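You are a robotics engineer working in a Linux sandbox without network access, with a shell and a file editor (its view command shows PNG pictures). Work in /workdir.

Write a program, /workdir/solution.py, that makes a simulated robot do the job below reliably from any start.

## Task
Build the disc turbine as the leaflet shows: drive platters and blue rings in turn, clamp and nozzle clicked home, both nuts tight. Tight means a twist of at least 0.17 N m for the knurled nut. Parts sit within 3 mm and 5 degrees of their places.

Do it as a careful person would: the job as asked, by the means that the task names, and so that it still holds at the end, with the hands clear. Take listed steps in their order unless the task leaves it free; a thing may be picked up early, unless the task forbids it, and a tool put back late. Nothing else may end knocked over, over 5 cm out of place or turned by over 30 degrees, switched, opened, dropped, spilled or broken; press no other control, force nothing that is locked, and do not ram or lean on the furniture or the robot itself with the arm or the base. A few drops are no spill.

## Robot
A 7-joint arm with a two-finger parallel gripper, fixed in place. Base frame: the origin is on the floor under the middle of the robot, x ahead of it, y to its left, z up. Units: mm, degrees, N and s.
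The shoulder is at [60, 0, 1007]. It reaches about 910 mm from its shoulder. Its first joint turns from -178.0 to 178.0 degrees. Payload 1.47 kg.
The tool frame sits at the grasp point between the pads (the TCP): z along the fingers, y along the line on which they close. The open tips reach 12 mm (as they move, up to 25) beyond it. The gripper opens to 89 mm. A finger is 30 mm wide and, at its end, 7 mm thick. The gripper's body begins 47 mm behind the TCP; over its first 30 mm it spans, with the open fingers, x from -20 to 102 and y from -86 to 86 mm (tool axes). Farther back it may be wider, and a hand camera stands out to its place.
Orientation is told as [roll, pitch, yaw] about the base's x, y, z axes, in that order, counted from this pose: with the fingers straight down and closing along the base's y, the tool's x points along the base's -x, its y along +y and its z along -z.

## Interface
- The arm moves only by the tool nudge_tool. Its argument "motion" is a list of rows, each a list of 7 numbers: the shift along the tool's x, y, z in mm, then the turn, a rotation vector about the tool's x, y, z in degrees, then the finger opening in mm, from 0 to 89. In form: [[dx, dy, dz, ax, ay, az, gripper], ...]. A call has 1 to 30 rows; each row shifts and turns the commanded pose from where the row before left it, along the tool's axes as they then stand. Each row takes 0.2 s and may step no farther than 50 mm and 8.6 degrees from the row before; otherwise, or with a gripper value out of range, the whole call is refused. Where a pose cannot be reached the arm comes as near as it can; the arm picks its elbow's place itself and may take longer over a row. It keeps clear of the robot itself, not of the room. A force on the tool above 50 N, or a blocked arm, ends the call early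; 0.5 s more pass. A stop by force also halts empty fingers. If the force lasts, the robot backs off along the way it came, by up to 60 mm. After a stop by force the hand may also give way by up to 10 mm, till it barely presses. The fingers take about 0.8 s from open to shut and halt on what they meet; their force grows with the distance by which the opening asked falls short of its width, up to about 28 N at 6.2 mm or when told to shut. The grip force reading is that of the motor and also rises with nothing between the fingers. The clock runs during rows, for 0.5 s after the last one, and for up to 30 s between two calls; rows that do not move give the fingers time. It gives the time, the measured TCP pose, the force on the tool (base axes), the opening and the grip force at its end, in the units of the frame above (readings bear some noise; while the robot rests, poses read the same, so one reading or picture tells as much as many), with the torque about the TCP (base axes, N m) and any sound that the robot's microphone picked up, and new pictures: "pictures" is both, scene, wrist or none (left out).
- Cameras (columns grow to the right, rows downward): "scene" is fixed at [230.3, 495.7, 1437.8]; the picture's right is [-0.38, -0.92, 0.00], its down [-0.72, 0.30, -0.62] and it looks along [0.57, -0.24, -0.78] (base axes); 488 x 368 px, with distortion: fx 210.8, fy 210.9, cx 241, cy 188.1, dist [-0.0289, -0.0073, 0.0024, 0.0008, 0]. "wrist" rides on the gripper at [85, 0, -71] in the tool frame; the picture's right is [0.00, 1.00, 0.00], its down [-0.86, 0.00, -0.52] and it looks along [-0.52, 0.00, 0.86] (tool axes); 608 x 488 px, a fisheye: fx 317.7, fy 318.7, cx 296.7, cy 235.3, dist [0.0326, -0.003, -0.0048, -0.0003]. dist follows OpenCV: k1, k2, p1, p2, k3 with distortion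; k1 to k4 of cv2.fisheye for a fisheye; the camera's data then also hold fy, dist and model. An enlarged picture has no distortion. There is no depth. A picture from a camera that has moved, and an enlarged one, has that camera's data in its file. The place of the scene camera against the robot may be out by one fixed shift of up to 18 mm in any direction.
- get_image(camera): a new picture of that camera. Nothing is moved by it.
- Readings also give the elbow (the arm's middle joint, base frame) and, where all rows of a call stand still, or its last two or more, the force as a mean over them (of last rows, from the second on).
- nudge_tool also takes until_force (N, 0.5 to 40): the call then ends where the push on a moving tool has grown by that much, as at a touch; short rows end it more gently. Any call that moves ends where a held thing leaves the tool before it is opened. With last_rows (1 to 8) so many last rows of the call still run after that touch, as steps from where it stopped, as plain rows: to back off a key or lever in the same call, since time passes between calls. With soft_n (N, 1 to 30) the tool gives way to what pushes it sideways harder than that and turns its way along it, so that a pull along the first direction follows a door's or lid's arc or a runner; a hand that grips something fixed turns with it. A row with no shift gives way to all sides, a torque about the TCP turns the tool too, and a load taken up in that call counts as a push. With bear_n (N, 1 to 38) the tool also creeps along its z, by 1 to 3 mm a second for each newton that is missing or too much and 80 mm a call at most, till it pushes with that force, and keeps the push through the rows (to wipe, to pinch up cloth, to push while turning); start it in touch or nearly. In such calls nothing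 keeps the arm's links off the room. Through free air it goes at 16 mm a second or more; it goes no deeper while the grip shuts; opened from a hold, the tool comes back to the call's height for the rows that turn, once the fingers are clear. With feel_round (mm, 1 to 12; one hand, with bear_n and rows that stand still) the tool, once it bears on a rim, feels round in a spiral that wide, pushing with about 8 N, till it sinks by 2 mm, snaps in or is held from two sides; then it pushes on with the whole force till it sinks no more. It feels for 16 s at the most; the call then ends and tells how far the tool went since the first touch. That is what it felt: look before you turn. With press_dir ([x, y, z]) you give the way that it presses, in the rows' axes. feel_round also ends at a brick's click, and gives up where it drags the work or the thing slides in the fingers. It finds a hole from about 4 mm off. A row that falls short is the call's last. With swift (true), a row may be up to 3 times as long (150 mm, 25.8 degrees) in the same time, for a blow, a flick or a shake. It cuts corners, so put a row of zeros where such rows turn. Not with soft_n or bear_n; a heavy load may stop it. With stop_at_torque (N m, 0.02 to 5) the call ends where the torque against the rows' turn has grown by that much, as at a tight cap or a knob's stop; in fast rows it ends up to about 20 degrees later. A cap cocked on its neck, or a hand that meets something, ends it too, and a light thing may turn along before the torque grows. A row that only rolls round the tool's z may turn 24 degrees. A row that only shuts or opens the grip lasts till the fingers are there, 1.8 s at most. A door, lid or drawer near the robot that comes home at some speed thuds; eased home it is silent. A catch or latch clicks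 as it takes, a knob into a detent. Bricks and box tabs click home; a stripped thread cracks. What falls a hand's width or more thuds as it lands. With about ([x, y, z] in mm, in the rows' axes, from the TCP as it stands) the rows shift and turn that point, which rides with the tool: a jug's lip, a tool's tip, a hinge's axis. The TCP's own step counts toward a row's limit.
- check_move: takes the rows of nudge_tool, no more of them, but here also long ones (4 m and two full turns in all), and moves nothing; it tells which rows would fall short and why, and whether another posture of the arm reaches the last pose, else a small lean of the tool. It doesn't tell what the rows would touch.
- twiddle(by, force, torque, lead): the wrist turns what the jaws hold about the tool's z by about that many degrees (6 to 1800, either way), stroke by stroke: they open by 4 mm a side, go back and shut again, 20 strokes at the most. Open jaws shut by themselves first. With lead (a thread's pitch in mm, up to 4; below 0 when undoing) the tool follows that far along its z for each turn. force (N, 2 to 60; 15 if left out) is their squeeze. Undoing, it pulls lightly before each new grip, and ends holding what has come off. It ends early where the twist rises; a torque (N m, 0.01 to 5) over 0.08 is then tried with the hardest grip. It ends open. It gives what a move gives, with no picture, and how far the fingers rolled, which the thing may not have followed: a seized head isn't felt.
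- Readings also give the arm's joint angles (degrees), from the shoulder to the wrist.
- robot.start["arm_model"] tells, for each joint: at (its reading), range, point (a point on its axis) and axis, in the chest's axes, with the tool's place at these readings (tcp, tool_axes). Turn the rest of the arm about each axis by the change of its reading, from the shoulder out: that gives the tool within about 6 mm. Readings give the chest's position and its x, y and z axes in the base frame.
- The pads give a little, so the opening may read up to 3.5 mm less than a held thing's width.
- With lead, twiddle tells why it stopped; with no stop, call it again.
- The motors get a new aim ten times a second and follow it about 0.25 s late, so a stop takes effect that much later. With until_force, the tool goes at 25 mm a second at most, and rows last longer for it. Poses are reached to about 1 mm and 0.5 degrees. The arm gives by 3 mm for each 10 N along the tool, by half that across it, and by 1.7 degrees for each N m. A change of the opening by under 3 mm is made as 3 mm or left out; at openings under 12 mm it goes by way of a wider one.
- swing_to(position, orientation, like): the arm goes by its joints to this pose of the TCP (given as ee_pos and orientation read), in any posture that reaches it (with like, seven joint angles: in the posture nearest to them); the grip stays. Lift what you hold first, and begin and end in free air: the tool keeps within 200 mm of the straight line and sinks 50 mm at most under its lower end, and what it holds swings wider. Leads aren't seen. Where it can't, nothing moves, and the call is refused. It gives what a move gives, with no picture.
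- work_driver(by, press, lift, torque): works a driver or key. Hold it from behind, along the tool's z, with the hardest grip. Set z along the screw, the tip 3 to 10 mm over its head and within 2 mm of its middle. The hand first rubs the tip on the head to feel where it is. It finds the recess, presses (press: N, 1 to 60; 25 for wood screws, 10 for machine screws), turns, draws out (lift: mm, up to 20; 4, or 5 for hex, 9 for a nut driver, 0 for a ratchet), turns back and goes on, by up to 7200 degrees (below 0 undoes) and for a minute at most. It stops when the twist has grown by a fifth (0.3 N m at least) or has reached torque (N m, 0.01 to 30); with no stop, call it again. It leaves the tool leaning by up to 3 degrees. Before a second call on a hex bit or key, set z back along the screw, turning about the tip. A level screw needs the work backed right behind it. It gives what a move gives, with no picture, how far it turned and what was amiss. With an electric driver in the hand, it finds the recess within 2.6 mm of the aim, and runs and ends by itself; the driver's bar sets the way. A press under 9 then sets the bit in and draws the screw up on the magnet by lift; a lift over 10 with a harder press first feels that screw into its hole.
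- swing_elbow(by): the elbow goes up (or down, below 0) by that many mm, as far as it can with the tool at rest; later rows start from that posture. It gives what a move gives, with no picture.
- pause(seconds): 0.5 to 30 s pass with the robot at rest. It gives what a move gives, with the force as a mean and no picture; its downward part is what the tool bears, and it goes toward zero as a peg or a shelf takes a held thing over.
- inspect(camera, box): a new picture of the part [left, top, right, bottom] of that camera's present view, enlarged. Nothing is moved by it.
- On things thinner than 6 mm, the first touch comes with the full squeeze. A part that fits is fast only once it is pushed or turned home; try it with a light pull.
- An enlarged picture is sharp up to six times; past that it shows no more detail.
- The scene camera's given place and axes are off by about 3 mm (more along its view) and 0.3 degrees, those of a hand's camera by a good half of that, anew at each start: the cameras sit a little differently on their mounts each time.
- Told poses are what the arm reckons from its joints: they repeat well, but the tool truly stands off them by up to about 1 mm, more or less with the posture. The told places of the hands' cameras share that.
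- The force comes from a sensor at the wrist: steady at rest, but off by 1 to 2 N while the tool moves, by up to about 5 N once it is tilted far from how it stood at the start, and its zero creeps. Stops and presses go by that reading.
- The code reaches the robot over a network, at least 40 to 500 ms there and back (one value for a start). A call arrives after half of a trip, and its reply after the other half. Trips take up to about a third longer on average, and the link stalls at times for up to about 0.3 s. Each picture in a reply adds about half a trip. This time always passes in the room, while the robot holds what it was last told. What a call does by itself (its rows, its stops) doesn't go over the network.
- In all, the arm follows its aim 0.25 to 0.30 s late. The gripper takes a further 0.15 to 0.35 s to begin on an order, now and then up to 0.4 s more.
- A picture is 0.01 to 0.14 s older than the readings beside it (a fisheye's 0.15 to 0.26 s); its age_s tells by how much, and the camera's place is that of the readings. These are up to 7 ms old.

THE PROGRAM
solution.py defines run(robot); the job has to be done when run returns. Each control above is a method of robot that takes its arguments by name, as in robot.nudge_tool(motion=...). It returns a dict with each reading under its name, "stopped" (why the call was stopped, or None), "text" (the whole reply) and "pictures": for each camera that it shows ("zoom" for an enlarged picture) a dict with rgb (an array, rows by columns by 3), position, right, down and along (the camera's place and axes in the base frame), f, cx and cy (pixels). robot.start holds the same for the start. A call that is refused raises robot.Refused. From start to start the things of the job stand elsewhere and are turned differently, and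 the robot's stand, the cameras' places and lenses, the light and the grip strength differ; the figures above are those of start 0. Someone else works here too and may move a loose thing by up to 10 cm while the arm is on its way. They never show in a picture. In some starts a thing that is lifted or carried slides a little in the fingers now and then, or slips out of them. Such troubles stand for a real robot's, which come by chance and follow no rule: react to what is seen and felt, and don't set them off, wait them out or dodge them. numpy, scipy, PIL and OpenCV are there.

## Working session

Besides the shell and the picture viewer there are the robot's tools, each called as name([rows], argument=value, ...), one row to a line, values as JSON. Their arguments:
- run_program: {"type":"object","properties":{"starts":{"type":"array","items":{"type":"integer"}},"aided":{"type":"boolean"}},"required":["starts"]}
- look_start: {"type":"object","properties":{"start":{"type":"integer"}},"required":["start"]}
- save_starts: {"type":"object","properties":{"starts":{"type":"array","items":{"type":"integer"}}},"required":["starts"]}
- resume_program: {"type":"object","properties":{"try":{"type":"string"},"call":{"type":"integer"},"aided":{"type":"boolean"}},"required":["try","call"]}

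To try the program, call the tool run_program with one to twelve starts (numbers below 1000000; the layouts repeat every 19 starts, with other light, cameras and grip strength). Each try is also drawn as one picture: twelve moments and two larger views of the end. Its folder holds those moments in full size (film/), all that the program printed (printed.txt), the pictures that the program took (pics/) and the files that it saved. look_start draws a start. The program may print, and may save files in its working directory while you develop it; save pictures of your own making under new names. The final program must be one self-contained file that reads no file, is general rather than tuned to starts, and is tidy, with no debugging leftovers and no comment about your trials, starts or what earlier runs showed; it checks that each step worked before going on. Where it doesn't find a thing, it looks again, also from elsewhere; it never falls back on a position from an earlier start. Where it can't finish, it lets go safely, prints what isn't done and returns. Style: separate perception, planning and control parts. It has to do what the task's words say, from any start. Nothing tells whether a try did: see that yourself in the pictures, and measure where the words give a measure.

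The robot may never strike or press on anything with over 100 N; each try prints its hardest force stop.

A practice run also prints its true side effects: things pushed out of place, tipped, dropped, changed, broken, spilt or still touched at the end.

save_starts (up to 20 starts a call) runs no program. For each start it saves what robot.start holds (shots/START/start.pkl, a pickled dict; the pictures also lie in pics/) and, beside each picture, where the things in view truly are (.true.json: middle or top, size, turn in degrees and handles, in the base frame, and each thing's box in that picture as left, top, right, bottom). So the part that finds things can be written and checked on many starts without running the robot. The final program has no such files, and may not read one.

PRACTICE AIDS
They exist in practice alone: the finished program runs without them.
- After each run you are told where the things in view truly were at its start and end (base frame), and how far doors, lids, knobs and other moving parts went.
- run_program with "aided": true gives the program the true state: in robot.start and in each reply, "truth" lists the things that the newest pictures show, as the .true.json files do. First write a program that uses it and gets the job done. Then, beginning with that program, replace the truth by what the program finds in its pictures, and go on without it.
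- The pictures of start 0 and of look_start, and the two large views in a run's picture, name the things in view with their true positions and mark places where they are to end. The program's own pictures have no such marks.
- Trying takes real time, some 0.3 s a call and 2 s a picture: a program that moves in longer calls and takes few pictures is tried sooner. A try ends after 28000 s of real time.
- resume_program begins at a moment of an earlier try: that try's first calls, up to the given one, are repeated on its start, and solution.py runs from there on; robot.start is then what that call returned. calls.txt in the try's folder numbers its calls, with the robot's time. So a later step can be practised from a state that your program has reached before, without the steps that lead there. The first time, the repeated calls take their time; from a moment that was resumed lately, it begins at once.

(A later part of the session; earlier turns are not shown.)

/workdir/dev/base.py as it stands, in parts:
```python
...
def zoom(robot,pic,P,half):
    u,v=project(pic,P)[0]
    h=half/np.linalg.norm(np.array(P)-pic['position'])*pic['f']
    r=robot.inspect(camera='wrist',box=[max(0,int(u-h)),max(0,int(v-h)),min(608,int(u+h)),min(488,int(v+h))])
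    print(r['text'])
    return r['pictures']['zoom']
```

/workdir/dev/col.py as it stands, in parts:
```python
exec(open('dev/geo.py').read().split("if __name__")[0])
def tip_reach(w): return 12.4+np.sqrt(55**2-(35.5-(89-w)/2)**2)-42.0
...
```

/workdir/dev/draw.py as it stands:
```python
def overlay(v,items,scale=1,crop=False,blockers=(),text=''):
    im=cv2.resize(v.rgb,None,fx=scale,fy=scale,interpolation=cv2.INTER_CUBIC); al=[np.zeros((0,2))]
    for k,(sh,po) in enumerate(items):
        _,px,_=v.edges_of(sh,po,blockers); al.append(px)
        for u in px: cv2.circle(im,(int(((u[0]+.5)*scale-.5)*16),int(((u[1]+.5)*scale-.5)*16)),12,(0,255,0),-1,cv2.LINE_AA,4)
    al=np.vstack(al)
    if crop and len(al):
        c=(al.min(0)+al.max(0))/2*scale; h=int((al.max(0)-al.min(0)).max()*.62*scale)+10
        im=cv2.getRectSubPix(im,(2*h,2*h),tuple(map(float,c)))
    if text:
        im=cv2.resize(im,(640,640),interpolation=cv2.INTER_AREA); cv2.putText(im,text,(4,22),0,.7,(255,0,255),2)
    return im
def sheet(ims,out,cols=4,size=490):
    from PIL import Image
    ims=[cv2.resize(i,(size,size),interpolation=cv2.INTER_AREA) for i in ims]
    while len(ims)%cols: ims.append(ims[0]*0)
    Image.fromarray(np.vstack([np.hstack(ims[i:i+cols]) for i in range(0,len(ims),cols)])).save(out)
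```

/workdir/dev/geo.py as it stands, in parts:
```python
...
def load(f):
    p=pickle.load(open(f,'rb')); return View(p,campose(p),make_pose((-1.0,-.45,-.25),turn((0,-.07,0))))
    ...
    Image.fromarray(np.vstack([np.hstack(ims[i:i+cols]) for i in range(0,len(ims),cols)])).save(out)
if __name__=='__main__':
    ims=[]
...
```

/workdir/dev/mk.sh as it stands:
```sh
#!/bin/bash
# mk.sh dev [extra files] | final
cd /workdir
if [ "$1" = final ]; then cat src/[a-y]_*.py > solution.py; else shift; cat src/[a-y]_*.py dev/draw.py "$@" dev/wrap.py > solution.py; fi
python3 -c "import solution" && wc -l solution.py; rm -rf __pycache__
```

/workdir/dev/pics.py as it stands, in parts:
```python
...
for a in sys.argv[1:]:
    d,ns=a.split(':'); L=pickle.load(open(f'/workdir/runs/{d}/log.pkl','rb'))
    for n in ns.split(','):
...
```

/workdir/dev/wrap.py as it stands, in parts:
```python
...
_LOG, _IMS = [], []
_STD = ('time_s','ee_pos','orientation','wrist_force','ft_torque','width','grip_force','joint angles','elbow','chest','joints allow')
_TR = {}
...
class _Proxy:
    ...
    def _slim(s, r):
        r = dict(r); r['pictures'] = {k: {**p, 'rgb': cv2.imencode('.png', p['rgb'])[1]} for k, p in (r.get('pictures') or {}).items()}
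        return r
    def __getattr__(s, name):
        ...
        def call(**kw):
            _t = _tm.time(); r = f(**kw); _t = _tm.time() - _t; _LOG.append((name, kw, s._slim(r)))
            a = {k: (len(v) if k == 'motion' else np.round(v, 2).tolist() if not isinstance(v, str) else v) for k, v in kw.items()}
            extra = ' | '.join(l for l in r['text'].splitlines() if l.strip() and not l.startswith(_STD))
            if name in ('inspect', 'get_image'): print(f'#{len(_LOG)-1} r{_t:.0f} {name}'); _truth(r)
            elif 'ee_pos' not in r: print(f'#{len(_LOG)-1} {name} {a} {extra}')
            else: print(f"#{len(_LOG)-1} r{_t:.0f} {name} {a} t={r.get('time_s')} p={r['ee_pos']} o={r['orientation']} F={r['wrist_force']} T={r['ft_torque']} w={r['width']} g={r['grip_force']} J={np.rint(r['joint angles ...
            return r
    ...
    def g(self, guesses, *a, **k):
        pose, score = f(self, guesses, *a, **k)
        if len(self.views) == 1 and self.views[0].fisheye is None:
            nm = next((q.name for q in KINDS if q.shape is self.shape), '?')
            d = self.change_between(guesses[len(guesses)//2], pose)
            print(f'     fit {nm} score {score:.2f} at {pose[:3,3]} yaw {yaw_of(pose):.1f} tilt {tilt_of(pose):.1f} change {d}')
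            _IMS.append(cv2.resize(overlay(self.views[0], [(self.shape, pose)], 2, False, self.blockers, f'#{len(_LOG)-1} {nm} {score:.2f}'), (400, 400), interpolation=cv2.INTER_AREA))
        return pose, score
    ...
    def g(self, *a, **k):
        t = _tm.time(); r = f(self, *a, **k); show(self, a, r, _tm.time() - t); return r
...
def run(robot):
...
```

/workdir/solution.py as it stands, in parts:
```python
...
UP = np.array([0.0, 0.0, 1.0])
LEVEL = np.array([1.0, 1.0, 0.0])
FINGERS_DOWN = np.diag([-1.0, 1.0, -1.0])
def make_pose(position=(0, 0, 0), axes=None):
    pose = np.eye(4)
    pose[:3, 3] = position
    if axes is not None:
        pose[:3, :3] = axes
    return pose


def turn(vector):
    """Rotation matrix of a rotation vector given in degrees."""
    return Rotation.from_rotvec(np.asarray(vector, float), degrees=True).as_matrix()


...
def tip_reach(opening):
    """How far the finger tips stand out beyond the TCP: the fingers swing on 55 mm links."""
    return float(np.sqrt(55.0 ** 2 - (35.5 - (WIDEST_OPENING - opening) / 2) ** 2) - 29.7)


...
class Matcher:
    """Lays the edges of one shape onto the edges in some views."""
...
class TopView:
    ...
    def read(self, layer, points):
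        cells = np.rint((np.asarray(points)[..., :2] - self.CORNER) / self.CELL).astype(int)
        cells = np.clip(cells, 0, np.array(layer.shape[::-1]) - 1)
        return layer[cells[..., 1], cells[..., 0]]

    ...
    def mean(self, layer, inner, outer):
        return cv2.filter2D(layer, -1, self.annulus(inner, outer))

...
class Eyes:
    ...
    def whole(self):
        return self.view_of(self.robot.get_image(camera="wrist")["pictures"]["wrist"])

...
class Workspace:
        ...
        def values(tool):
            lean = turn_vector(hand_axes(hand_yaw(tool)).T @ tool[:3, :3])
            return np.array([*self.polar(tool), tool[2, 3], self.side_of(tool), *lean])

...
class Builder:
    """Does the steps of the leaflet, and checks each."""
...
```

run_program(starts=[114,115,119,120,121,122,123,43,45,46,47,49], aided=true)

```text
start 114: the program ran to its end; ended at 52 s after 29 calls; force stops 0; side effects: none; picture: runs/016_start114/film.png
truly, at the start (base frame, mm): turbine base middle [422.0, 277.0, 779.0], turned 137.0 degrees; rotor hub middle [302.0, 236.0, 759.0], turned 17.0 degrees; drive platter middle [211.0, 396.0, 762.0], turned -42.0 degrees; spacer ring middle [472.0, 88.0, 760.0], turned -43.0 degrees; drive platter middle [308.0, 366.0, 762.0], turned -42.0 degrees; spacer ring middle [511.0, 131.0, 760.0], turned -43.0 degrees; drive platter middle [269.0, 459.0, 762.0], turned -42.0 degrees; spacer ring middle [550.0, 173.0, 760.0], turned -43.0 degrees; drive platter middle [366.0, 429.0, 762.0], turned -42.0 degrees; spacer ring middle [590.0, 216.0, 760.0], turned -43.0 degrees; drive platter middle [327.0, 523.0, 762.0], turned -42.0 degrees; turbine casing middle [564.0, 10.0, 762.0], turned 130.0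 degrees; turbine cover middle [693.0, 190.0, 751.0], turned -138.0 degrees; platter clamp middle [160.0, 325.0, 745.0], turned 163.0 degrees; air nozzle middle [613.0, 315.0, 756.0], turned 18.0 degrees; knurled nut middle [415.0, 157.0, 750.0], turned 125.0 degrees
truly, at the end (base frame, mm): turbine base middle [422.0, 277.0, 779.0], turned 137.0 degrees; rotor hub middle [302.0, 236.0, 759.0], turned 17.0 degrees; drive platter middle [211.0, 396.0, 762.0], turned -42.0 degrees; spacer ring middle [472.0, 88.0, 760.0], turned -43.0 degrees; drive platter middle [308.0, 366.0, 762.0], turned -42.0 degrees; spacer ring middle [511.0, 131.0, 760.0], turned -43.0 degrees; drive platter middle [269.0, 459.0, 762.0], turned -42.0 degrees; spacer ring middle [550.0, 173.0, 760.0], turned -43.0 degrees; drive platter middle [366.0, 429.0, 762.0], turned -42.0 degrees; spacer ring middle [590.0, 216.0, 760.0], turned -43.0 degrees; drive platter middle [327.0, 523.0, 762.0], turned -42.0 degrees; turbine casing middle [564.0, 10.0, 762.0], turned 130.0 degrees; turbine cover middle [693.0, 190.0, 751.0], turned -138.0 degrees; platter clamp middle [160.0, 325.0, 745.0], turned 163.0 degrees; air nozzle middle [613.0, 315.0, 756.0], turned 18.0 degrees; knurled nut middle [415.0, 157.0, 750.0], turned 125.0 degrees
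^^^^^
  File "solution.py", line 1574, in calibrate
    _, base = calibrate_camera(views, sightings, BENCH_HEIGHT)
              ~~~~~~~~~~~~~~~~^^^^^^^^^^^^^^^^^^^^^^^^^^^^^^^^
  File "solution.py", line 2042, in calibrate_camera
    e, b = _cal(*a); print('     mount', e[:3,3], turn_vector(e[:3,:3]), 'base', b[:3,3], round(yaw_of(b), 2)); return e, b
                                                                                 ~^^^^^^
TypeError: 'Thing' object is not subscriptable

                                                                                                                                                                                                                                                                                                                                                                                                                                                                                                                                                                                                                                                                                                                                                                                                                                                                                                                                                                                                                                                                                                                                                                                                                                                                                                                                                                                                                                                                                                                                                                                                                                                                                                                                                                                                                                                                                                                                                                                    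                                                                                   real 87 calls 30

start 115: the program ran to its end; ended at 55 s after 29 calls; force stops 0; side effects: none; picture: runs/016_start115/film.png
truly, at the start (base frame, mm): turbine base middle [586.0, 367.0, 779.0], turned 49.0 degrees; rotor hub middle [234.0, 397.0, 759.0], turned -80.0 degrees; drive platter middle [291.0, 490.0, 762.0], turned -45.0 degrees; spacer ring middle [518.0, 137.0, 760.0], turned -43.0 degrees; drive platter middle [386.0, 455.0, 762.0], turned -45.0 degrees; spacer ring middle [558.0, 180.0, 760.0], turned -43.0 degrees; drive platter middle [351.0, 551.0, 762.0], turned -45.0 degrees; spacer ring middle [598.0, 222.0, 760.0], turned -43.0 degrees; drive platter middle [447.0, 516.0, 762.0], turned -45.0 degrees; spacer ring middle [638.0, 264.0, 760.0], turned -43.0 degrees; drive platter middle [412.0, 612.0, 762.0], turned -45.0 degrees; turbine casing middle [635.0, 63.0, 762.0], turned -149.0 degrees; turbine cover middle [794.0, 195.0, 751.0], turned 38.0 degrees; platter clamp middle [412.0, 244.0, 745.0], turned 79.0 degrees; air nozzle middle [459.0, 292.0, 756.0], turned -71.0 degrees; knurled nut middle [508.0, 235.0, 750.0], turned 133.0 degrees
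truly, at the end (base frame, mm): turbine base middle [586.0, 367.0, 779.0], turned 49.0 degrees; rotor hub middle [234.0, 397.0, 759.0], turned -80.0 degrees; drive platter middle [291.0, 490.0, 762.0], turned -45.0 degrees; spacer ring middle [518.0, 137.0, 760.0], turned -43.0 degrees; drive platter middle [386.0, 455.0, 762.0], turned -45.0 degrees; spacer ring middle [558.0, 180.0, 760.0], turned -43.0 degrees; drive platter middle [351.0, 551.0, 762.0], turned -45.0 degrees; spacer ring middle [598.0, 222.0, 760.0], turned -43.0 degrees; drive platter middle [447.0, 516.0, 762.0], turned -45.0 degrees; spacer ring middle [638.0, 264.0, 760.0], turned -43.0 degrees; drive platter middle [412.0, 612.0, 762.0], turned -45.0 degrees; turbine casing middle [635.0, 63.0, 762.0], turned -149.0 degrees; turbine cover middle [794.0, 195.0, 751.0], turned 38.0 degrees; platter clamp middle [412.0, 244.0, 745.0], turned 79.0 degrees; air nozzle middle [459.0, 292.0, 756.0], turned -71.0 degrees; knurled nut middle [508.0, 235.0, 750.0], turned 133.0 degrees
^^^^
  File "solution.py", line 1574, in calibrate
    _, base = calibrate_camera(views, sightings, BENCH_HEIGHT)
              ~~~~~~~~~~~~~~~~^^^^^^^^^^^^^^^^^^^^^^^^^^^^^^^^
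  File "solution.py", line 2042, in calibrate_camera
    e, b = _cal(*a); print('     mount', e[:3,3], turn_vector(e[:3,:3]), 'base', b[:3,3], round(yaw_of(b), 2)); return e, b
                                                                                 ~^^^^^^
TypeError: 'Thing' object is not subscriptable

                                                                                                                                                                                                                                                                                                                                                                                                                                                                                                                                                                                                                                                                                                                                                                                                                                                                                                                                                                                                                                                                                                                                                                                                                                                                                                                                                                                                                                                                                                                                                                                                                                                                                                                                                                                                                                                                                                                                                                                                                                                                       real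 101 calls 30

start 119: the program ran to its end; ended at 61 s after 29 calls; force stops 0; side effects: none; picture: runs/016_start119/film.png
truly, at the start (base frame, mm): turbine base middle [467.0, 249.0, 779.0], turned -45.0 degrees; rotor hub middle [413.0, 137.0, 759.0], turned 133.0 degrees; drive platter middle [216.0, 338.0, 762.0], turned -47.0 degrees; spacer ring middle [499.0, 49.0, 760.0], turned -45.0 degrees; drive platter middle [310.0, 300.0, 762.0], turned -47.0 degrees; spacer ring middle [540.0, 90.0, 760.0], turned -45.0 degrees; drive platter middle [279.0, 397.0, 762.0], turned -47.0 degrees; spacer ring middle [581.0, 131.0, 760.0], turned -45.0 degrees; drive platter middle [373.0, 358.0, 762.0], turned -47.0 degrees; spacer ring middle [622.0, 172.0, 760.0], turned -45.0 degrees; drive platter middle [342.0, 455.0, 762.0], turned -47.0 degrees; turbine casing middle [607.0, 27.0, 762.0], turned 47.0 degrees; turbine cover middle [802.0, 177.0, 751.0], turned 77.0 degrees; platter clamp middle [555.0, -75.0, 745.0], turned -45.0 degrees; air nozzle middle [564.0, 368.0, 756.0], turned 81.0 degrees; knurled nut middle [407.0, 565.0, 750.0], turned -46.0 degrees
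truly, at the end (base frame, mm): turbine base middle [467.0, 249.0, 779.0], turned -45.0 degrees; rotor hub middle [413.0, 137.0, 759.0], turned 133.0 degrees; drive platter middle [216.0, 338.0, 762.0], turned -47.0 degrees; spacer ring middle [499.0, 49.0, 760.0], turned -45.0 degrees; drive platter middle [310.0, 300.0, 762.0], turned -47.0 degrees; spacer ring middle [540.0, 90.0, 760.0], turned -45.0 degrees; drive platter middle [279.0, 397.0, 762.0], turned -47.0 degrees; spacer ring middle [581.0, 131.0, 760.0], turned -45.0 degrees; drive platter middle [373.0, 358.0, 762.0], turned -47.0 degrees; spacer ring middle [622.0, 172.0, 760.0], turned -45.0 degrees; drive platter middle [342.0, 455.0, 762.0], turned -47.0 degrees; turbine casing middle [607.0, 27.0, 762.0], turned 47.0 degrees; turbine cover middle [802.0, 177.0, 751.0], turned 77.0 degrees; air nozzle middle [564.0, 368.0, 756.0], turned 81.0 degrees; knurled nut middle [407.0, 565.0, 750.0], turned -46.0 degrees; knurled nut middle [531.0, 433.0, 750.0], turned 95.0 degrees
^^^^
  File "solution.py", line 1574, in calibrate
    _, base = calibrate_camera(views, sightings, BENCH_HEIGHT)
              ~~~~~~~~~~~~~~~~^^^^^^^^^^^^^^^^^^^^^^^^^^^^^^^^
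  File "solution.py", line 2042, in calibrate_camera
    e, b = _cal(*a); print('     mount', e[:3,3], turn_vector(e[:3,:3]), 'base', b[:3,3], round(yaw_of(b), 2)); return e, b
                                                                                 ~^^^^^^
TypeError: 'Thing' object is not subscriptable

                                                                                                                                                                                                                                                                                                                                                                                                                                                                                                                                                                                                                                                                                                                                                                                                                                                                                                                                                                                                                                                                                                                                                                                                                                                                                                                                                                                                                                                                                                                                                                                                                                                                                                                                                                                                                                                                                                                                                                                                                                                                       real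 105 calls 30

start 120: the program ran to its end; ended at 50 s after 29 calls; force stops 0; side effects: none; picture: runs/016_start120/film.png
truly, at the start (base frame, mm): turbine base middle [408.0, 395.0, 779.0], turned -50.0 degrees; rotor hub middle [358.0, 297.0, 759.0], turned 142.0 degrees; drive platter middle [132.0, 477.0, 762.0], turned -45.0 degrees; spacer ring middle [361.0, 121.0, 760.0], turned -47.0 degrees; drive platter middle [227.0, 442.0, 762.0], turned -45.0 degrees; spacer ring middle [403.0, 161.0, 760.0], turned -47.0 degrees; drive platter middle [193.0, 537.0, 762.0], turned -45.0 degrees; spacer ring middle [445.0, 201.0, 760.0], turned -47.0 degrees; drive platter middle [288.0, 502.0, 762.0], turned -45.0 degrees; spacer ring middle [487.0, 241.0, 760.0], turned -47.0 degrees; drive platter middle [254.0, 598.0, 762.0], turned -45.0 degrees; turbine casing middle [500.0, 109.0, 762.0], turned -138.0 degrees; turbine cover middle [659.0, 244.0, 751.0], turned -19.0 degrees; platter clamp middle [484.0, 460.0, 745.0], turned 19.0 degrees; air nozzle middle [431.0, 544.0, 756.0], turned 8.0 degrees; knurled nut middle [419.0, 692.0, 750.0], turned -76.0 degrees
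truly, at the end (base frame, mm): turbine base middle [408.0, 395.0, 779.0], turned -50.0 degrees; rotor hub middle [358.0, 297.0, 759.0], turned 142.0 degrees; drive platter middle [132.0, 477.0, 762.0], turned -45.0 degrees; drive platter middle [227.0, 442.0, 762.0], turned -45.0 degrees; spacer ring middle [403.0, 161.0, 760.0], turned -47.0 degrees; drive platter middle [193.0, 537.0, 762.0], turned -45.0 degrees; spacer ring middle [445.0, 201.0, 760.0], turned -47.0 degrees; drive platter middle [288.0, 502.0, 762.0], turned -45.0 degrees; spacer ring middle [487.0, 241.0, 760.0], turned -47.0 degrees; drive platter middle [254.0, 598.0, 762.0], turned -45.0 degrees; turbine casing middle [500.0, 109.0, 762.0], turned -138.0 degrees; turbine cover middle [659.0, 244.0, 751.0], turned -19.0 degrees; platter clamp middle [484.0, 460.0, 745.0], turned 19.0 degrees; air nozzle middle [431.0, 544.0, 756.0], turned 8.0 degrees; knurled nut middle [419.0, 692.0, 750.0], turned -76.0 degrees; knurled nut middle [403.0, 239.0, 750.0], turned 146.0 degrees
^^^^^
  File "solution.py", line 1574, in calibrate
    _, base = calibrate_camera(views, sightings, BENCH_HEIGHT)
              ~~~~~~~~~~~~~~~~^^^^^^^^^^^^^^^^^^^^^^^^^^^^^^^^
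  File "solution.py", line 2042, in calibrate_camera
    e, b = _cal(*a); print('     mount', e[:3,3], turn_vector(e[:3,:3]), 'base', b[:3,3], round(yaw_of(b), 2)); return e, b
                                                                                 ~^^^^^^
TypeError: 'Thing' object is not subscriptable

                                                                                                                                                                                                                                                                                                                                                                                                                                                                                                                                                                                                                                                                                                                                                                                                                                                                                                                                                                                                                                                                                                                                                                                                                                                                                                                                                                                                                                                                                                                                                                                                                                                                                                                                                                                                                                                                                                                                                                                                                                                                       real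 97 calls 30

start 121: the program ran to its end; ended at 49 s after 29 calls; force stops 0; side effects: none; picture: runs/016_start121/film.png
truly, at the start (base frame, mm): turbine base middle [465.0, 347.0, 779.0], turned -26.0 degrees; rotor hub middle [350.0, 591.0, 759.0], turned 170.0 degrees; drive platter middle [164.0, 392.0, 762.0], turned -41.0 degrees; spacer ring middle [428.0, 119.0, 760.0], turned -45.0 degrees; drive platter middle [261.0, 364.0, 762.0], turned -41.0 degrees; spacer ring middle [469.0, 161.0, 760.0], turned -45.0 degrees; drive platter middle [220.0, 457.0, 762.0], turned -41.0 degrees; spacer ring middle [510.0, 202.0, 760.0], turned -45.0 degrees; drive platter middle [318.0, 428.0, 762.0], turned -41.0 degrees; spacer ring middle [551.0, 243.0, 760.0], turned -45.0 degrees; drive platter middle [277.0, 521.0, 762.0], turned -41.0 degrees; turbine casing middle [513.0, 25.0, 762.0], turned -52.0 degrees; turbine cover middle [631.0, 141.0, 751.0], turned 136.0 degrees; platter clamp middle [386.0, 204.0, 745.0], turned -165.0 degrees; air nozzle middle [586.0, 81.0, 756.0], turned 122.0 degrees; knurled nut middle [273.0, 260.0, 750.0], turned 53.0 degrees
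truly, at the end (base frame, mm): turbine base middle [465.0, 347.0, 779.0], turned -26.0 degrees; rotor hub middle [350.0, 591.0, 759.0], turned 170.0 degrees; drive platter middle [164.0, 392.0, 762.0], turned -41.0 degrees; spacer ring middle [428.0, 119.0, 760.0], turned -45.0 degrees; drive platter middle [261.0, 364.0, 762.0], turned -41.0 degrees; spacer ring middle [469.0, 161.0, 760.0], turned -45.0 degrees; drive platter middle [220.0, 457.0, 762.0], turned -41.0 degrees; spacer ring middle [510.0, 202.0, 760.0], turned -45.0 degrees; drive platter middle [318.0, 428.0, 762.0], turned -41.0 degrees; spacer ring middle [551.0, 243.0, 760.0], turned -45.0 degrees; drive platter middle [277.0, 521.0, 762.0], turned -41.0 degrees; turbine casing middle [513.0, 25.0, 762.0], turned -52.0 degrees; turbine cover middle [631.0, 141.0, 751.0], turned 136.0 degrees; platter clamp middle [386.0, 204.0, 745.0], turned -165.0 degrees; knurled nut middle [273.0, 260.0, 750.0], turned 53.0 degrees; knurled nut middle [646.0, 261.0, 750.0], turned 32.0 degrees
^^^^^
  File "solution.py", line 1574, in calibrate
    _, base = calibrate_camera(views, sightings, BENCH_HEIGHT)
              ~~~~~~~~~~~~~~~~^^^^^^^^^^^^^^^^^^^^^^^^^^^^^^^^
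  File "solution.py", line 2042, in calibrate_camera
    e, b = _cal(*a); print('     mount', e[:3,3], turn_vector(e[:3,:3]), 'base', b[:3,3], round(yaw_of(b), 2)); return e, b
                                                                                 ~^^^^^^
TypeError: 'Thing' object is not subscriptable

                                                                                                                                                                                                                                                                                                                                                                                                                                                                                                                                                                                                                                                                                                                                                                                                                                                                                                                                                                                                                                                                                                                                                                                                                                                                                                                                                                                                                                                                                                                                                                                                                                                                                                                                                                                                                                                                                                                                                                                                                                                                       real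 86 calls 30

start 122: the program ran to its end; ended at 57 s after 29 calls; force stops 0; side effects: none; picture: runs/016_start122/film.png
truly, at the start (base frame, mm): turbine base middle [531.0, -138.0, 779.0], turned -83.0 degrees; rotor hub middle [276.0, -117.0, 759.0], turned -56.0 degrees; drive platter middle [366.0, 110.0, 762.0], turned -85.0 degrees; spacer ring middle [360.0, -272.0, 760.0], turned -90.0 degrees; drive platter middle [417.0, 22.0, 762.0], turned -85.0 degrees; spacer ring middle [418.0, -272.0, 760.0], turned -90.0 degrees; drive platter middle [451.0, 118.0, 762.0], turned -85.0 degrees; spacer ring middle [476.0, -273.0, 760.0], turned -90.0 degrees; drive platter middle [502.0, 30.0, 762.0], turned -85.0 degrees; spacer ring middle [534.0, -273.0, 760.0], turned -90.0 degrees; drive platter middle [537.0, 126.0, 762.0], turned -85.0 degrees; turbine casing middle [425.0, -379.0, 762.0], turned 172.0 degrees; turbine cover middle [589.0, -405.0, 751.0], turned -31.0 degrees; platter clamp middle [323.0, -209.0, 745.0], turned 71.0 degrees; air nozzle middle [385.0, -76.0, 756.0], turned 38.0 degrees; knurled nut middle [341.0, -110.0, 750.0], turned -133.0 degrees
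truly, at the end (base frame, mm): turbine base middle [531.0, -138.0, 779.0], turned -83.0 degrees; rotor hub middle [276.0, -117.0, 759.0], turned -56.0 degrees; drive platter middle [366.0, 110.0, 762.0], turned -85.0 degrees; spacer ring middle [360.0, -272.0, 760.0], turned -90.0 degrees; drive platter middle [417.0, 22.0, 762.0], turned -85.0 degrees; spacer ring middle [418.0, -272.0, 760.0], turned -90.0 degrees; drive platter middle [451.0, 118.0, 762.0], turned -85.0 degrees; spacer ring middle [476.0, -273.0, 760.0], turned -90.0 degrees; drive platter middle [502.0, 30.0, 762.0], turned -85.0 degrees; spacer ring middle [534.0, -273.0, 760.0], turned -90.0 degrees; drive platter middle [537.0, 126.0, 762.0], turned -85.0 degrees; turbine casing middle [425.0, -379.0, 762.0], turned 172.0 degrees; turbine cover middle [589.0, -405.0, 751.0], turned -31.0 degrees; platter clamp middle [323.0, -209.0, 745.0], turned 71.0 degrees; air nozzle middle [385.0, -76.0, 756.0], turned 38.0 degrees; knurled nut middle [341.0, -110.0, 750.0], turned -133.0 degrees
^^^^^
  File "solution.py", line 1574, in calibrate
    _, base = calibrate_camera(views, sightings, BENCH_HEIGHT)
              ~~~~~~~~~~~~~~~~^^^^^^^^^^^^^^^^^^^^^^^^^^^^^^^^
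  File "solution.py", line 2042, in calibrate_camera
    e, b = _cal(*a); print('     mount', e[:3,3], turn_vector(e[:3,:3]), 'base', b[:3,3], round(yaw_of(b), 2)); return e, b
                                                                                 ~^^^^^^
TypeError: 'Thing' object is not subscriptable

                                                                                                                                                                                                                                                                                                                                                                                                                                                                                                                                                                                                                                                                                                                                                                                                                                                                                                                                                                                                                                                                                                                                                                                                                                                                                                                                                                                                                                                                                                                                                                                                                                                                                                                                                                                                                                                                                                                                                                                                                                                                       real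 99 calls 30

start 123: the program ran to its end; ended at 59 s after 29 calls; force stops 0; side effects: none; picture: runs/016_start123/film.png
truly, at the start (base frame, mm): turbine base middle [346.0, 337.0, 779.0], turned 148.0 degrees; rotor hub middle [406.0, 522.0, 759.0], turned 43.0 degrees; drive platter middle [105.0, 445.0, 762.0], turned -47.0 degrees; spacer ring middle [392.0, 153.0, 760.0], turned -45.0 degrees; drive platter middle [199.0, 407.0, 762.0], turned -47.0 degrees; spacer ring middle [433.0, 194.0, 760.0], turned -45.0 degrees; drive platter middle [168.0, 504.0, 762.0], turned -47.0 degrees; spacer ring middle [474.0, 234.0, 760.0], turned -45.0 degrees; drive platter middle [262.0, 466.0, 762.0], turned -47.0 degrees; spacer ring middle [515.0, 275.0, 760.0], turned -45.0 degrees; drive platter middle [231.0, 562.0, 762.0], turned -47.0 degrees; turbine casing middle [509.0, 81.0, 762.0], turned 77.0 degrees; turbine cover middle [703.0, 286.0, 751.0], turned 111.0 degrees; platter clamp middle [316.0, 178.0, 745.0], turned 117.0 degrees; air nozzle middle [437.0, 443.0, 756.0], turned 44.0 degrees; knurled nut middle [513.0, 375.0, 750.0], turned 65.0 degrees
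truly, at the end (base frame, mm): turbine base middle [346.0, 337.0, 779.0], turned 148.0 degrees; rotor hub middle [406.0, 522.0, 759.0], turned 43.0 degrees; drive platter middle [105.0, 445.0, 762.0], turned -47.0 degrees; spacer ring middle [392.0, 153.0, 760.0], turned -45.0 degrees; drive platter middle [199.0, 407.0, 762.0], turned -47.0 degrees; spacer ring middle [433.0, 194.0, 760.0], turned -45.0 degrees; drive platter middle [168.0, 504.0, 762.0], turned -47.0 degrees; spacer ring middle [474.0, 234.0, 760.0], turned -45.0 degrees; drive platter middle [262.0, 466.0, 762.0], turned -47.0 degrees; spacer ring middle [515.0, 275.0, 760.0], turned -45.0 degrees; drive platter middle [231.0, 562.0, 762.0], turned -47.0 degrees; turbine casing middle [509.0, 81.0, 762.0], turned 77.0 degrees; turbine cover middle [703.0, 286.0, 751.0], turned 111.0 degrees; platter clamp middle [316.0, 178.0, 745.0], turned 117.0 degrees; air nozzle middle [437.0, 443.0, 756.0], turned 44.0 degrees; knurled nut middle [513.0, 375.0, 750.0], turned 65.0 degrees
^^^^^
  File "solution.py", line 1574, in calibrate
    _, base = calibrate_camera(views, sightings, BENCH_HEIGHT)
              ~~~~~~~~~~~~~~~~^^^^^^^^^^^^^^^^^^^^^^^^^^^^^^^^
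  File "solution.py", line 2042, in calibrate_camera
    e, b = _cal(*a); print('     mount', e[:3,3], turn_vector(e[:3,:3]), 'base', b[:3,3], round(yaw_of(b), 2)); return e, b
                                                                                 ~^^^^^^
TypeError: 'Thing' object is not subscriptable

                                                                                                                                                                                                                                                                                                                                                                                                                                                                                                                                                                                                                                                                                                                                                                                                                                                                                                                                                                                                                                                                                                                                                                                                                                                                                                                                                                                                                                                                                                                                                                                                                                                                                                                                                                                                                                                                                                                                                                                                                                                                       real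 95 calls 30

start 43: the program ran to its end; ended at 50 s after 29 calls; force stops 0; side effects: none; picture: runs/016_start43/film.png
truly, at the start (base frame, mm): turbine base middle [467.0, 249.0, 779.0], turned -45.0 degrees; rotor hub middle [413.0, 137.0, 759.0], turned 133.0 degrees; drive platter middle [216.0, 338.0, 762.0], turned -47.0 degrees; spacer ring middle [499.0, 49.0, 760.0], turned -45.0 degrees; drive platter middle [310.0, 300.0, 762.0], turned -47.0 degrees; spacer ring middle [540.0, 90.0, 760.0], turned -45.0 degrees; drive platter middle [279.0, 397.0, 762.0], turned -47.0 degrees; spacer ring middle [581.0, 131.0, 760.0], turned -45.0 degrees; drive platter middle [373.0, 358.0, 762.0], turned -47.0 degrees; spacer ring middle [622.0, 172.0, 760.0], turned -45.0 degrees; drive platter middle [342.0, 455.0, 762.0], turned -47.0 degrees; turbine casing middle [607.0, 27.0, 762.0], turned 47.0 degrees; turbine cover middle [802.0, 177.0, 751.0], turned 77.0 degrees; platter clamp middle [555.0, -75.0, 745.0], turned -45.0 degrees; air nozzle middle [564.0, 368.0, 756.0], turned 81.0 degrees; knurled nut middle [407.0, 565.0, 750.0], turned -46.0 degrees
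truly, at the end (base frame, mm): turbine base middle [467.0, 249.0, 779.0], turned -45.0 degrees; rotor hub middle [413.0, 137.0, 759.0], turned 133.0 degrees; drive platter middle [216.0, 338.0, 762.0], turned -47.0 degrees; spacer ring middle [499.0, 49.0, 760.0], turned -45.0 degrees; drive platter middle [310.0, 300.0, 762.0], turned -47.0 degrees; spacer ring middle [540.0, 90.0, 760.0], turned -45.0 degrees; drive platter middle [279.0, 397.0, 762.0], turned -47.0 degrees; spacer ring middle [581.0, 131.0, 760.0], turned -45.0 degrees; drive platter middle [373.0, 358.0, 762.0], turned -47.0 degrees; spacer ring middle [622.0, 172.0, 760.0], turned -45.0 degrees; drive platter middle [342.0, 455.0, 762.0], turned -47.0 degrees; turbine casing middle [607.0, 27.0, 762.0], turned 47.0 degrees; turbine cover middle [802.0, 177.0, 751.0], turned 77.0 degrees; platter clamp middle [555.0, -75.0, 745.0], turned -45.0 degrees; air nozzle middle [564.0, 368.0, 756.0], turned 81.0 degrees; knurled nut middle [407.0, 565.0, 750.0], turned -46.0 degrees
^^^^^
  File "solution.py", line 1574, in calibrate
    _, base = calibrate_camera(views, sightings, BENCH_HEIGHT)
              ~~~~~~~~~~~~~~~~^^^^^^^^^^^^^^^^^^^^^^^^^^^^^^^^
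  File "solution.py", line 2042, in calibrate_camera
    e, b = _cal(*a); print('     mount', e[:3,3], turn_vector(e[:3,:3]), 'base', b[:3,3], round(yaw_of(b), 2)); return e, b
                                                                                 ~^^^^^^
TypeError: 'Thing' object is not subscriptable

                                                                                                                                                                                                                                                                                                                                                                                                                                                                                                                                                                                                                                                                                                                                                                                                                                                                                                                                                                                                                                                                                                                                                                                                                                                                                                                                                                                                                                                                                                                                                                                                                                                                                                                                                                                                                                                                                                                                                                                                                                                                       real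 94 calls 30

start 45: the program ran to its end; ended at 51 s after 29 calls; force stops 0; side effects: none; picture: runs/016_start45/film.png
truly, at the start (base frame, mm): turbine base middle [465.0, 347.0, 779.0], turned -26.0 degrees; rotor hub middle [350.0, 591.0, 759.0], turned 170.0 degrees; drive platter middle [164.0, 392.0, 762.0], turned -41.0 degrees; spacer ring middle [428.0, 119.0, 760.0], turned -45.0 degrees; drive platter middle [261.0, 364.0, 762.0], turned -41.0 degrees; spacer ring middle [469.0, 161.0, 760.0], turned -45.0 degrees; drive platter middle [220.0, 457.0, 762.0], turned -41.0 degrees; spacer ring middle [510.0, 202.0, 760.0], turned -45.0 degrees; drive platter middle [318.0, 428.0, 762.0], turned -41.0 degrees; spacer ring middle [551.0, 243.0, 760.0], turned -45.0 degrees; drive platter middle [277.0, 521.0, 762.0], turned -41.0 degrees; turbine casing middle [513.0, 25.0, 762.0], turned -52.0 degrees; turbine cover middle [631.0, 141.0, 751.0], turned 136.0 degrees; platter clamp middle [386.0, 204.0, 745.0], turned -165.0 degrees; air nozzle middle [586.0, 81.0, 756.0], turned 122.0 degrees; knurled nut middle [273.0, 260.0, 750.0], turned 53.0 degrees
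truly, at the end (base frame, mm): turbine base middle [465.0, 347.0, 779.0], turned -26.0 degrees; rotor hub middle [350.0, 591.0, 759.0], turned 170.0 degrees; drive platter middle [164.0, 392.0, 762.0], turned -41.0 degrees; spacer ring middle [428.0, 119.0, 760.0], turned -45.0 degrees; drive platter middle [261.0, 364.0, 762.0], turned -41.0 degrees; spacer ring middle [469.0, 161.0, 760.0], turned -45.0 degrees; drive platter middle [220.0, 457.0, 762.0], turned -41.0 degrees; spacer ring middle [510.0, 202.0, 760.0], turned -45.0 degrees; drive platter middle [318.0, 428.0, 762.0], turned -41.0 degrees; spacer ring middle [551.0, 243.0, 760.0], turned -45.0 degrees; drive platter middle [277.0, 521.0, 762.0], turned -41.0 degrees; turbine cover middle [631.0, 141.0, 751.0], turned 136.0 degrees; platter clamp middle [386.0, 204.0, 745.0], turned -165.0 degrees; knurled nut middle [273.0, 260.0, 750.0], turned 53.0 degrees; knurled nut middle [646.0, 261.0, 750.0], turned 32.0 degrees; ring holder middle [506.0, 197.0, 751.0], turned -45.0 degrees
^^^^^
  File "solution.py", line 1574, in calibrate
    _, base = calibrate_camera(views, sightings, BENCH_HEIGHT)
              ~~~~~~~~~~~~~~~~^^^^^^^^^^^^^^^^^^^^^^^^^^^^^^^^
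  File "solution.py", line 2042, in calibrate_camera
    e, b = _cal(*a); print('     mount', e[:3,3], turn_vector(e[:3,:3]), 'base', b[:3,3], round(yaw_of(b), 2)); return e, b
                                                                                 ~^^^^^^
TypeError: 'Thing' object is not subscriptable

                                                                                                                                                                                                                                                                                                                                                                                                                                                                                                                                                                                                                                                                                                                                                                                                                                                                                                                                                                                                                                                                                                                                                                                                                                                                                                                                                                                                                                                                                                                                                                                                                                                                                                                                                                                                                                                                                                                                                                                                                                                                       real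 87 calls 30

start 46: the program ran to its end; ended at 53 s after 29 calls; force stops 0; side effects: none; picture: runs/016_start46/film.png
truly, at the start (base frame, mm): turbine base middle [531.0, -138.0, 779.0], turned -83.0 degrees; rotor hub middle [276.0, -117.0, 759.0], turned -56.0 degrees; drive platter middle [366.0, 110.0, 762.0], turned -85.0 degrees; spacer ring middle [360.0, -272.0, 760.0], turned -90.0 degrees; drive platter middle [417.0, 22.0, 762.0], turned -85.0 degrees; spacer ring middle [418.0, -272.0, 760.0], turned -90.0 degrees; drive platter middle [451.0, 118.0, 762.0], turned -85.0 degrees; spacer ring middle [476.0, -273.0, 760.0], turned -90.0 degrees; drive platter middle [502.0, 30.0, 762.0], turned -85.0 degrees; spacer ring middle [534.0, -273.0, 760.0], turned -90.0 degrees; drive platter middle [537.0, 126.0, 762.0], turned -85.0 degrees; turbine casing middle [425.0, -379.0, 762.0], turned 172.0 degrees; turbine cover middle [589.0, -405.0, 751.0], turned -31.0 degrees; platter clamp middle [323.0, -209.0, 745.0], turned 71.0 degrees; air nozzle middle [385.0, -76.0, 756.0], turned 38.0 degrees; knurled nut middle [341.0, -110.0, 750.0], turned -133.0 degrees
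truly, at the end (base frame, mm): turbine base middle [531.0, -138.0, 779.0], turned -83.0 degrees; rotor hub middle [276.0, -117.0, 759.0], turned -56.0 degrees; drive platter middle [366.0, 110.0, 762.0], turned -85.0 degrees; spacer ring middle [360.0, -272.0, 760.0], turned -90.0 degrees; drive platter middle [417.0, 22.0, 762.0], turned -85.0 degrees; spacer ring middle [418.0, -272.0, 760.0], turned -90.0 degrees; drive platter middle [451.0, 118.0, 762.0], turned -85.0 degrees; spacer ring middle [476.0, -273.0, 760.0], turned -90.0 degrees; drive platter middle [502.0, 30.0, 762.0], turned -85.0 degrees; spacer ring middle [534.0, -273.0, 760.0], turned -90.0 degrees; drive platter middle [537.0, 126.0, 762.0], turned -85.0 degrees; turbine casing middle [425.0, -379.0, 762.0], turned 172.0 degrees; turbine cover middle [589.0, -405.0, 751.0], turned -31.0 degrees; platter clamp middle [323.0, -209.0, 745.0], turned 71.0 degrees; air nozzle middle [385.0, -76.0, 756.0], turned 38.0 degrees; knurled nut middle [341.0, -110.0, 750.0], turned -133.0 degrees
^^^^^
  File "solution.py", line 1574, in calibrate
    _, base = calibrate_camera(views, sightings, BENCH_HEIGHT)
              ~~~~~~~~~~~~~~~~^^^^^^^^^^^^^^^^^^^^^^^^^^^^^^^^
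  File "solution.py", line 2042, in calibrate_camera
    e, b = _cal(*a); print('     mount', e[:3,3], turn_vector(e[:3,:3]), 'base', b[:3,3], round(yaw_of(b), 2)); return e, b
                                                                                 ~^^^^^^
TypeError: 'Thing' object is not subscriptable

                                                                                                                                                                                                                                                                                                                                                                                                                                                                                                                                                                                                                                                                                                                                                                                                                                                                                                                                                                                                                                                                                                                                                                                                                                                                                                                                                                                                                                                                                                                                                                                                                                                                                                                                                                                                                                                                                                                                                                                                                                                                       real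 97 calls 30

start 47: the program ran to its end; ended at 53 s after 29 calls; force stops 0; side effects: none; picture: runs/016_start47/film.png
truly, at the start (base frame, mm): turbine base middle [346.0, 337.0, 779.0], turned 148.0 degrees; rotor hub middle [406.0, 522.0, 759.0], turned 43.0 degrees; drive platter middle [105.0, 445.0, 762.0], turned -47.0 degrees; spacer ring middle [392.0, 153.0, 760.0], turned -45.0 degrees; drive platter middle [199.0, 407.0, 762.0], turned -47.0 degrees; spacer ring middle [433.0, 194.0, 760.0], turned -45.0 degrees; drive platter middle [168.0, 504.0, 762.0], turned -47.0 degrees; spacer ring middle [474.0, 234.0, 760.0], turned -45.0 degrees; drive platter middle [262.0, 466.0, 762.0], turned -47.0 degrees; spacer ring middle [515.0, 275.0, 760.0], turned -45.0 degrees; drive platter middle [231.0, 562.0, 762.0], turned -47.0 degrees; turbine casing middle [509.0, 81.0, 762.0], turned 77.0 degrees; turbine cover middle [703.0, 286.0, 751.0], turned 111.0 degrees; platter clamp middle [316.0, 178.0, 745.0], turned 117.0 degrees; air nozzle middle [437.0, 443.0, 756.0], turned 44.0 degrees; knurled nut middle [513.0, 375.0, 750.0], turned 65.0 degrees
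truly, at the end (base frame, mm): turbine base middle [346.0, 337.0, 779.0], turned 148.0 degrees; rotor hub middle [406.0, 522.0, 759.0], turned 43.0 degrees; drive platter middle [105.0, 445.0, 762.0], turned -47.0 degrees; spacer ring middle [392.0, 153.0, 760.0], turned -45.0 degrees; drive platter middle [199.0, 407.0, 762.0], turned -47.0 degrees; spacer ring middle [433.0, 194.0, 760.0], turned -45.0 degrees; drive platter middle [168.0, 504.0, 762.0], turned -47.0 degrees; spacer ring middle [474.0, 234.0, 760.0], turned -45.0 degrees; drive platter middle [262.0, 466.0, 762.0], turned -47.0 degrees; spacer ring middle [515.0, 275.0, 760.0], turned -45.0 degrees; drive platter middle [231.0, 562.0, 762.0], turned -47.0 degrees; turbine casing middle [509.0, 81.0, 762.0], turned 77.0 degrees; turbine cover middle [703.0, 286.0, 751.0], turned 111.0 degrees; platter clamp middle [316.0, 178.0, 745.0], turned 117.0 degrees; knurled nut middle [513.0, 375.0, 750.0], turned 65.0 degrees; knurled nut middle [231.0, 250.0, 750.0], turned 134.0 degrees
^^^^
  File "solution.py", line 1574, in calibrate
    _, base = calibrate_camera(views, sightings, BENCH_HEIGHT)
              ~~~~~~~~~~~~~~~~^^^^^^^^^^^^^^^^^^^^^^^^^^^^^^^^
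  File "solution.py", line 2042, in calibrate_camera
    e, b = _cal(*a); print('     mount', e[:3,3], turn_vector(e[:3,:3]), 'base', b[:3,3], round(yaw_of(b), 2)); return e, b
                                                                                 ~^^^^^^
TypeError: 'Thing' object is not subscriptable

                                                                                                                                                                                                                                                                                                                                                                                                                                                                                                                                                                                                                                                                                                                                                                                                                                                                                                                                                                                                                                                                                                                                                                                                                                                                                                                                                                                                                                                                                                                                                                                                                                                                                                                                                                                                                                                                                                                                                                                                                                                                       real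 101 calls 30

start 49: the program ran to its end; ended at 54 s after 29 calls; force stops 0; side effects: none; picture: runs/016_start49/film.png
truly, at the start (base frame, mm): turbine base middle [506.0, 239.0, 779.0], turned -50.0 degrees; rotor hub middle [190.0, 287.0, 759.0], turned -56.0 degrees; drive platter middle [237.0, 364.0, 762.0], turned -49.0 degrees; spacer ring middle [499.0, 49.0, 760.0], turned -45.0 degrees; drive platter middle [330.0, 324.0, 762.0], turned -49.0 degrees; spacer ring middle [540.0, 90.0, 760.0], turned -45.0 degrees; drive platter middle [302.0, 421.0, 762.0], turned -49.0 degrees; spacer ring middle [581.0, 131.0, 760.0], turned -45.0 degrees; drive platter middle [395.0, 381.0, 762.0], turned -49.0 degrees; spacer ring middle [622.0, 172.0, 760.0], turned -45.0 degrees; drive platter middle [366.0, 478.0, 762.0], turned -49.0 degrees; turbine casing middle [558.0, -67.0, 762.0], turned 100.0 degrees; turbine cover middle [747.0, 136.0, 751.0], turned 161.0 degrees; platter clamp middle [641.0, 6.0, 745.0], turned 49.0 degrees; air nozzle middle [391.0, 211.0, 756.0], turned 93.0 degrees; knurled nut middle [657.0, 296.0, 750.0], turned 113.0 degrees
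truly, at the end (base frame, mm): turbine base middle [506.0, 239.0, 779.0], turned -50.0 degrees; rotor hub middle [190.0, 287.0, 759.0], turned -56.0 degrees; drive platter middle [237.0, 364.0, 762.0], turned -49.0 degrees; spacer ring middle [499.0, 49.0, 760.0], turned -45.0 degrees; drive platter middle [330.0, 324.0, 762.0], turned -49.0 degrees; spacer ring middle [540.0, 90.0, 760.0], turned -45.0 degrees; drive platter middle [302.0, 421.0, 762.0], turned -49.0 degrees; spacer ring middle [581.0, 131.0, 760.0], turned -45.0 degrees; drive platter middle [395.0, 381.0, 762.0], turned -49.0 degrees; spacer ring middle [622.0, 172.0, 760.0], turned -45.0 degrees; drive platter middle [366.0, 478.0, 762.0], turned -49.0 degrees; turbine casing middle [558.0, -67.0, 762.0], turned 100.0 degrees; turbine cover middle [747.0, 136.0, 751.0], turned 161.0 degrees; platter clamp middle [641.0, 6.0, 745.0], turned 49.0 degrees; air nozzle middle [391.0, 211.0, 756.0], turned 93.0 degrees; knurled nut middle [657.0, 296.0, 750.0], turned 113.0 degrees
^^^^^
  File "solution.py", line 1574, in calibrate
    _, base = calibrate_camera(views, sightings, BENCH_HEIGHT)
              ~~~~~~~~~~~~~~~~^^^^^^^^^^^^^^^^^^^^^^^^^^^^^^^^
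  File "solution.py", line 2042, in calibrate_camera
    e, b = _cal(*a); print('     mount', e[:3,3], turn_vector(e[:3,:3]), 'base', b[:3,3], round(yaw_of(b), 2)); return e, b
                                                                                 ~^^^^^^
TypeError: 'Thing' object is not subscriptable

                                                                                                                                                                                                                                                                                                                                                                                                                                                                                                                                                                                                                                                                                                                                                                                                                                                                                                                                                                                                                                                                                                                                                                                                                                                                                                                                                                                                                                                                                                                                                                                                                                                                                                                                                                                                                                                                                                                                                                                                                                                                       real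 96 calls 30
```

```bash
cd /workdir; sed -i "s/'base', b\[:3,3\], round(yaw_of(b), 2))/'base', b.pose[:3,3], round(yaw_of(b.pose), 2), round(b.score, 2))/" dev/wrap.py
cat > dev/smoke.py <<'E'
"""Runs solution.py against a crude stand-in: recorded pictures for the survey, then fits that always agree."""
import sys,pickle,os,numpy as np,cv2,runpy
d=sys.argv[1]; L=pickle.load(open(f'/workdir/runs/{d}/log.pkl','rb'))
for _,_,r in L:
    for p in r['pictures'].values(): p['rgb']=cv2.imdecode(p['rgb'],1)
os.makedirs('/tmp/smoke_start114',exist_ok=True); os.chdir('/tmp/smoke_start114')
G={'__name__':'__main__'}; exec(compile(open('/workdir/solution.py').read(),'solution.py','exec'),G); globals().update({k:v for k,v in G.items() if k[0]!='_'})
rng=np.random.default_rng(int(sys.argv[2]) if len(sys.argv)>2 else 0); P=float(sys.argv[3]) if len(sys.argv)>3 else 0
B=[]; init=Builder.__init__
def _i(s,r): init(s,r); B.append(s)
Builder.__init__=_i
class Fake:
    class Refused(Exception): pass
    def __init__(s):
        s.start=L[0][2]; s.w=89; s.set(s.start['ee_pos'],s.start['orientation'])
        s.whole=[r for n,_,r in L if n=='get_image'][:9]; s.zoom=[r for n,_,r in L if n=='inspect'][:4]; s.i=s.j=0
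    def set(s,p,o): s.T=make_pose(p,Rotation.from_euler('xyz',o,degrees=True).as_matrix()@FINGERS_DOWN)
    def reply(s,stopped=None,**k):
        return {**s.start,'pictures':{},'truth':[],'ee_pos':s.T[:3,3].round(1).tolist(),'orientation':Rotation.from_matrix(s.T[:3,:3]@FINGERS_DOWN).as_euler('xyz',degrees=True).round(1).tolist(),'width':s.w,'stopped':stopped,'text':'','joint angles':[0,0,0,110,0,70,B[0].arm.side-180],**k}
    def swing_to(s,position,orientation,like): s.set(position,orientation); return s.reply()
    def pause(s,seconds): return s.reply()
    def get_image(s,camera): s.i+=1; return s.whole[(s.i-1)%9]
    def inspect(s,camera,box): s.j+=1; return s.zoom[(s.j-1)%4]
    def nudge_tool(s,motion,until_force=None,stop_at_torque=None,bear_n=None):
        assert 1<=len(motion)<=30
        for r in motion:
            assert np.linalg.norm(r[:3])<=50 and (np.linalg.norm(r[3:6])<=8.6 or np.hypot(*r[3:5])<1e-3 and abs(r[5])<=24) and 0<=r[6]<=89,r
            s.T=s.T@make_pose(r[:3],turn(r[3:6])); s.w=max(r[6],B[0].steps[0].kind.width-.2) if B[0].steps else r[6]
            if until_force and r[6]==14 and s.T[2,3]<740+15.3+tip_reach(14): return s.reply('force')
        if B[0].layout.bench_map and rng.random()<P: return s.reply('blocked')
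        return s.reply('torque' if stop_at_torque else None,**({'heard':'snap'} if len(motion)==2 and not until_force else {}))
bf,ff=Matcher.best_fit,Matcher.free_fits
def _bf(s,g,*a,**k):
    if not B[0].layout.bench_map: return bf(s,g,*a,**k)
    return g[0] if len(a)>1 and a[1]==(1,1,3,2,2,3) else g[len(g)//2],(.8 if rng.random()>P else .1)
Matcher.best_fit=_bf
Matcher.free_fits=lambda s,a,regions,cell:[(make_pose(regions[0].mean(0)*LEVEL+UP*775,a[rng.integers(len(a))] if rng.random()<.4 else None),.8 if rng.random()<.8 else .1)]
run(Fake())
E
dev/mk.sh dev dev/e8.py; (python3 dev/smoke.py 016_start47 > /tmp/s1.txt 2>&1 &  python3 dev/smoke.py 016_start122 1 0.06 > /tmp/s2.txt 2>&1; wait); for f in /tmp/s1.txt /tmp/s2.txt; do grep -v '^#\|^   ' $f | tr '\n' '|' | cut -c1-1500; grep mount $f; tail -3 $f | tr -s ' '| cut -c1-200; done
```

```text
2071 solution.py
== hub|== platter 1|== ring 1|== platter 2|== ring 2|== platter 3|== ring 3|== platter 4|== ring 4|== platter 5|== clamp|== casing|== nozzle|== cover|== nut 1|== nut 2|The turbine is built.|
     mount [-2.28  2.36 -6.53] [-0.12  0.04  0.04] base [346.31 336.5  740.  ] 147.65 0.71
     mount [-2.28  2.12 -6.14] [-0.12  0.04  0.04] base [346.31 336.5  739.54] 147.65 0.71
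The turbine is built.
#284 r0 nudge_tool {'motion': 5} t=0.0 p=[302.4, 364.3, 940.0] o=[-0.0, 0.0, -41.6] F=[0.0, 0.0, 0.0] T=[0.0, 0.0, 0.0] w=35.4 g=0.1 J=[0, 0, 0, 110, 0, 70, -82] 
 real 44 calls 285
== hub|== platter 1|== ring 1|ring 1: blocked|== platter 2|platter 2: blocked|== ring 2|== platter 3|platter 3: blocked|platter 3: it is no longer where it was seen|platter 3: blocked|platter 3: blocked|== ring 3|== platter 4|platter 4: it is no longer where it was seen|platter 4: blocked|platter 4: it is not on its seat|== ring 4|== platter 5|== clamp|== casing|casing: blocked|== nozzle|nozzle: blocked|nozzle: blocked|== cover|cover: blocked|== nut 1|== nut 2|The turbine is built.|
     mount [ 1.78 -2.31  0.72] [-0.16  0.11  0.06] base [ 530.51 -138.09  740.  ] 97.18 0.7
     mount [ 1.78 -2.54  1.12] [-0.16  0.11  0.06] base [ 530.51 -138.09  739.54] 97.18 0.7
The turbine is built.
#521 r0 nudge_tool {'motion': 5} t=0.0 p=[523.9, -86.5, 940.0] o=[0.0, 0.0, -108.5] F=[0.0, 0.0, 0.0] T=[0.0, 0.0, 0.0] w=35.4 g=0.0 J=[0, 0, 0, 110, 0, 70, -82] 
 real 101 calls 522
```

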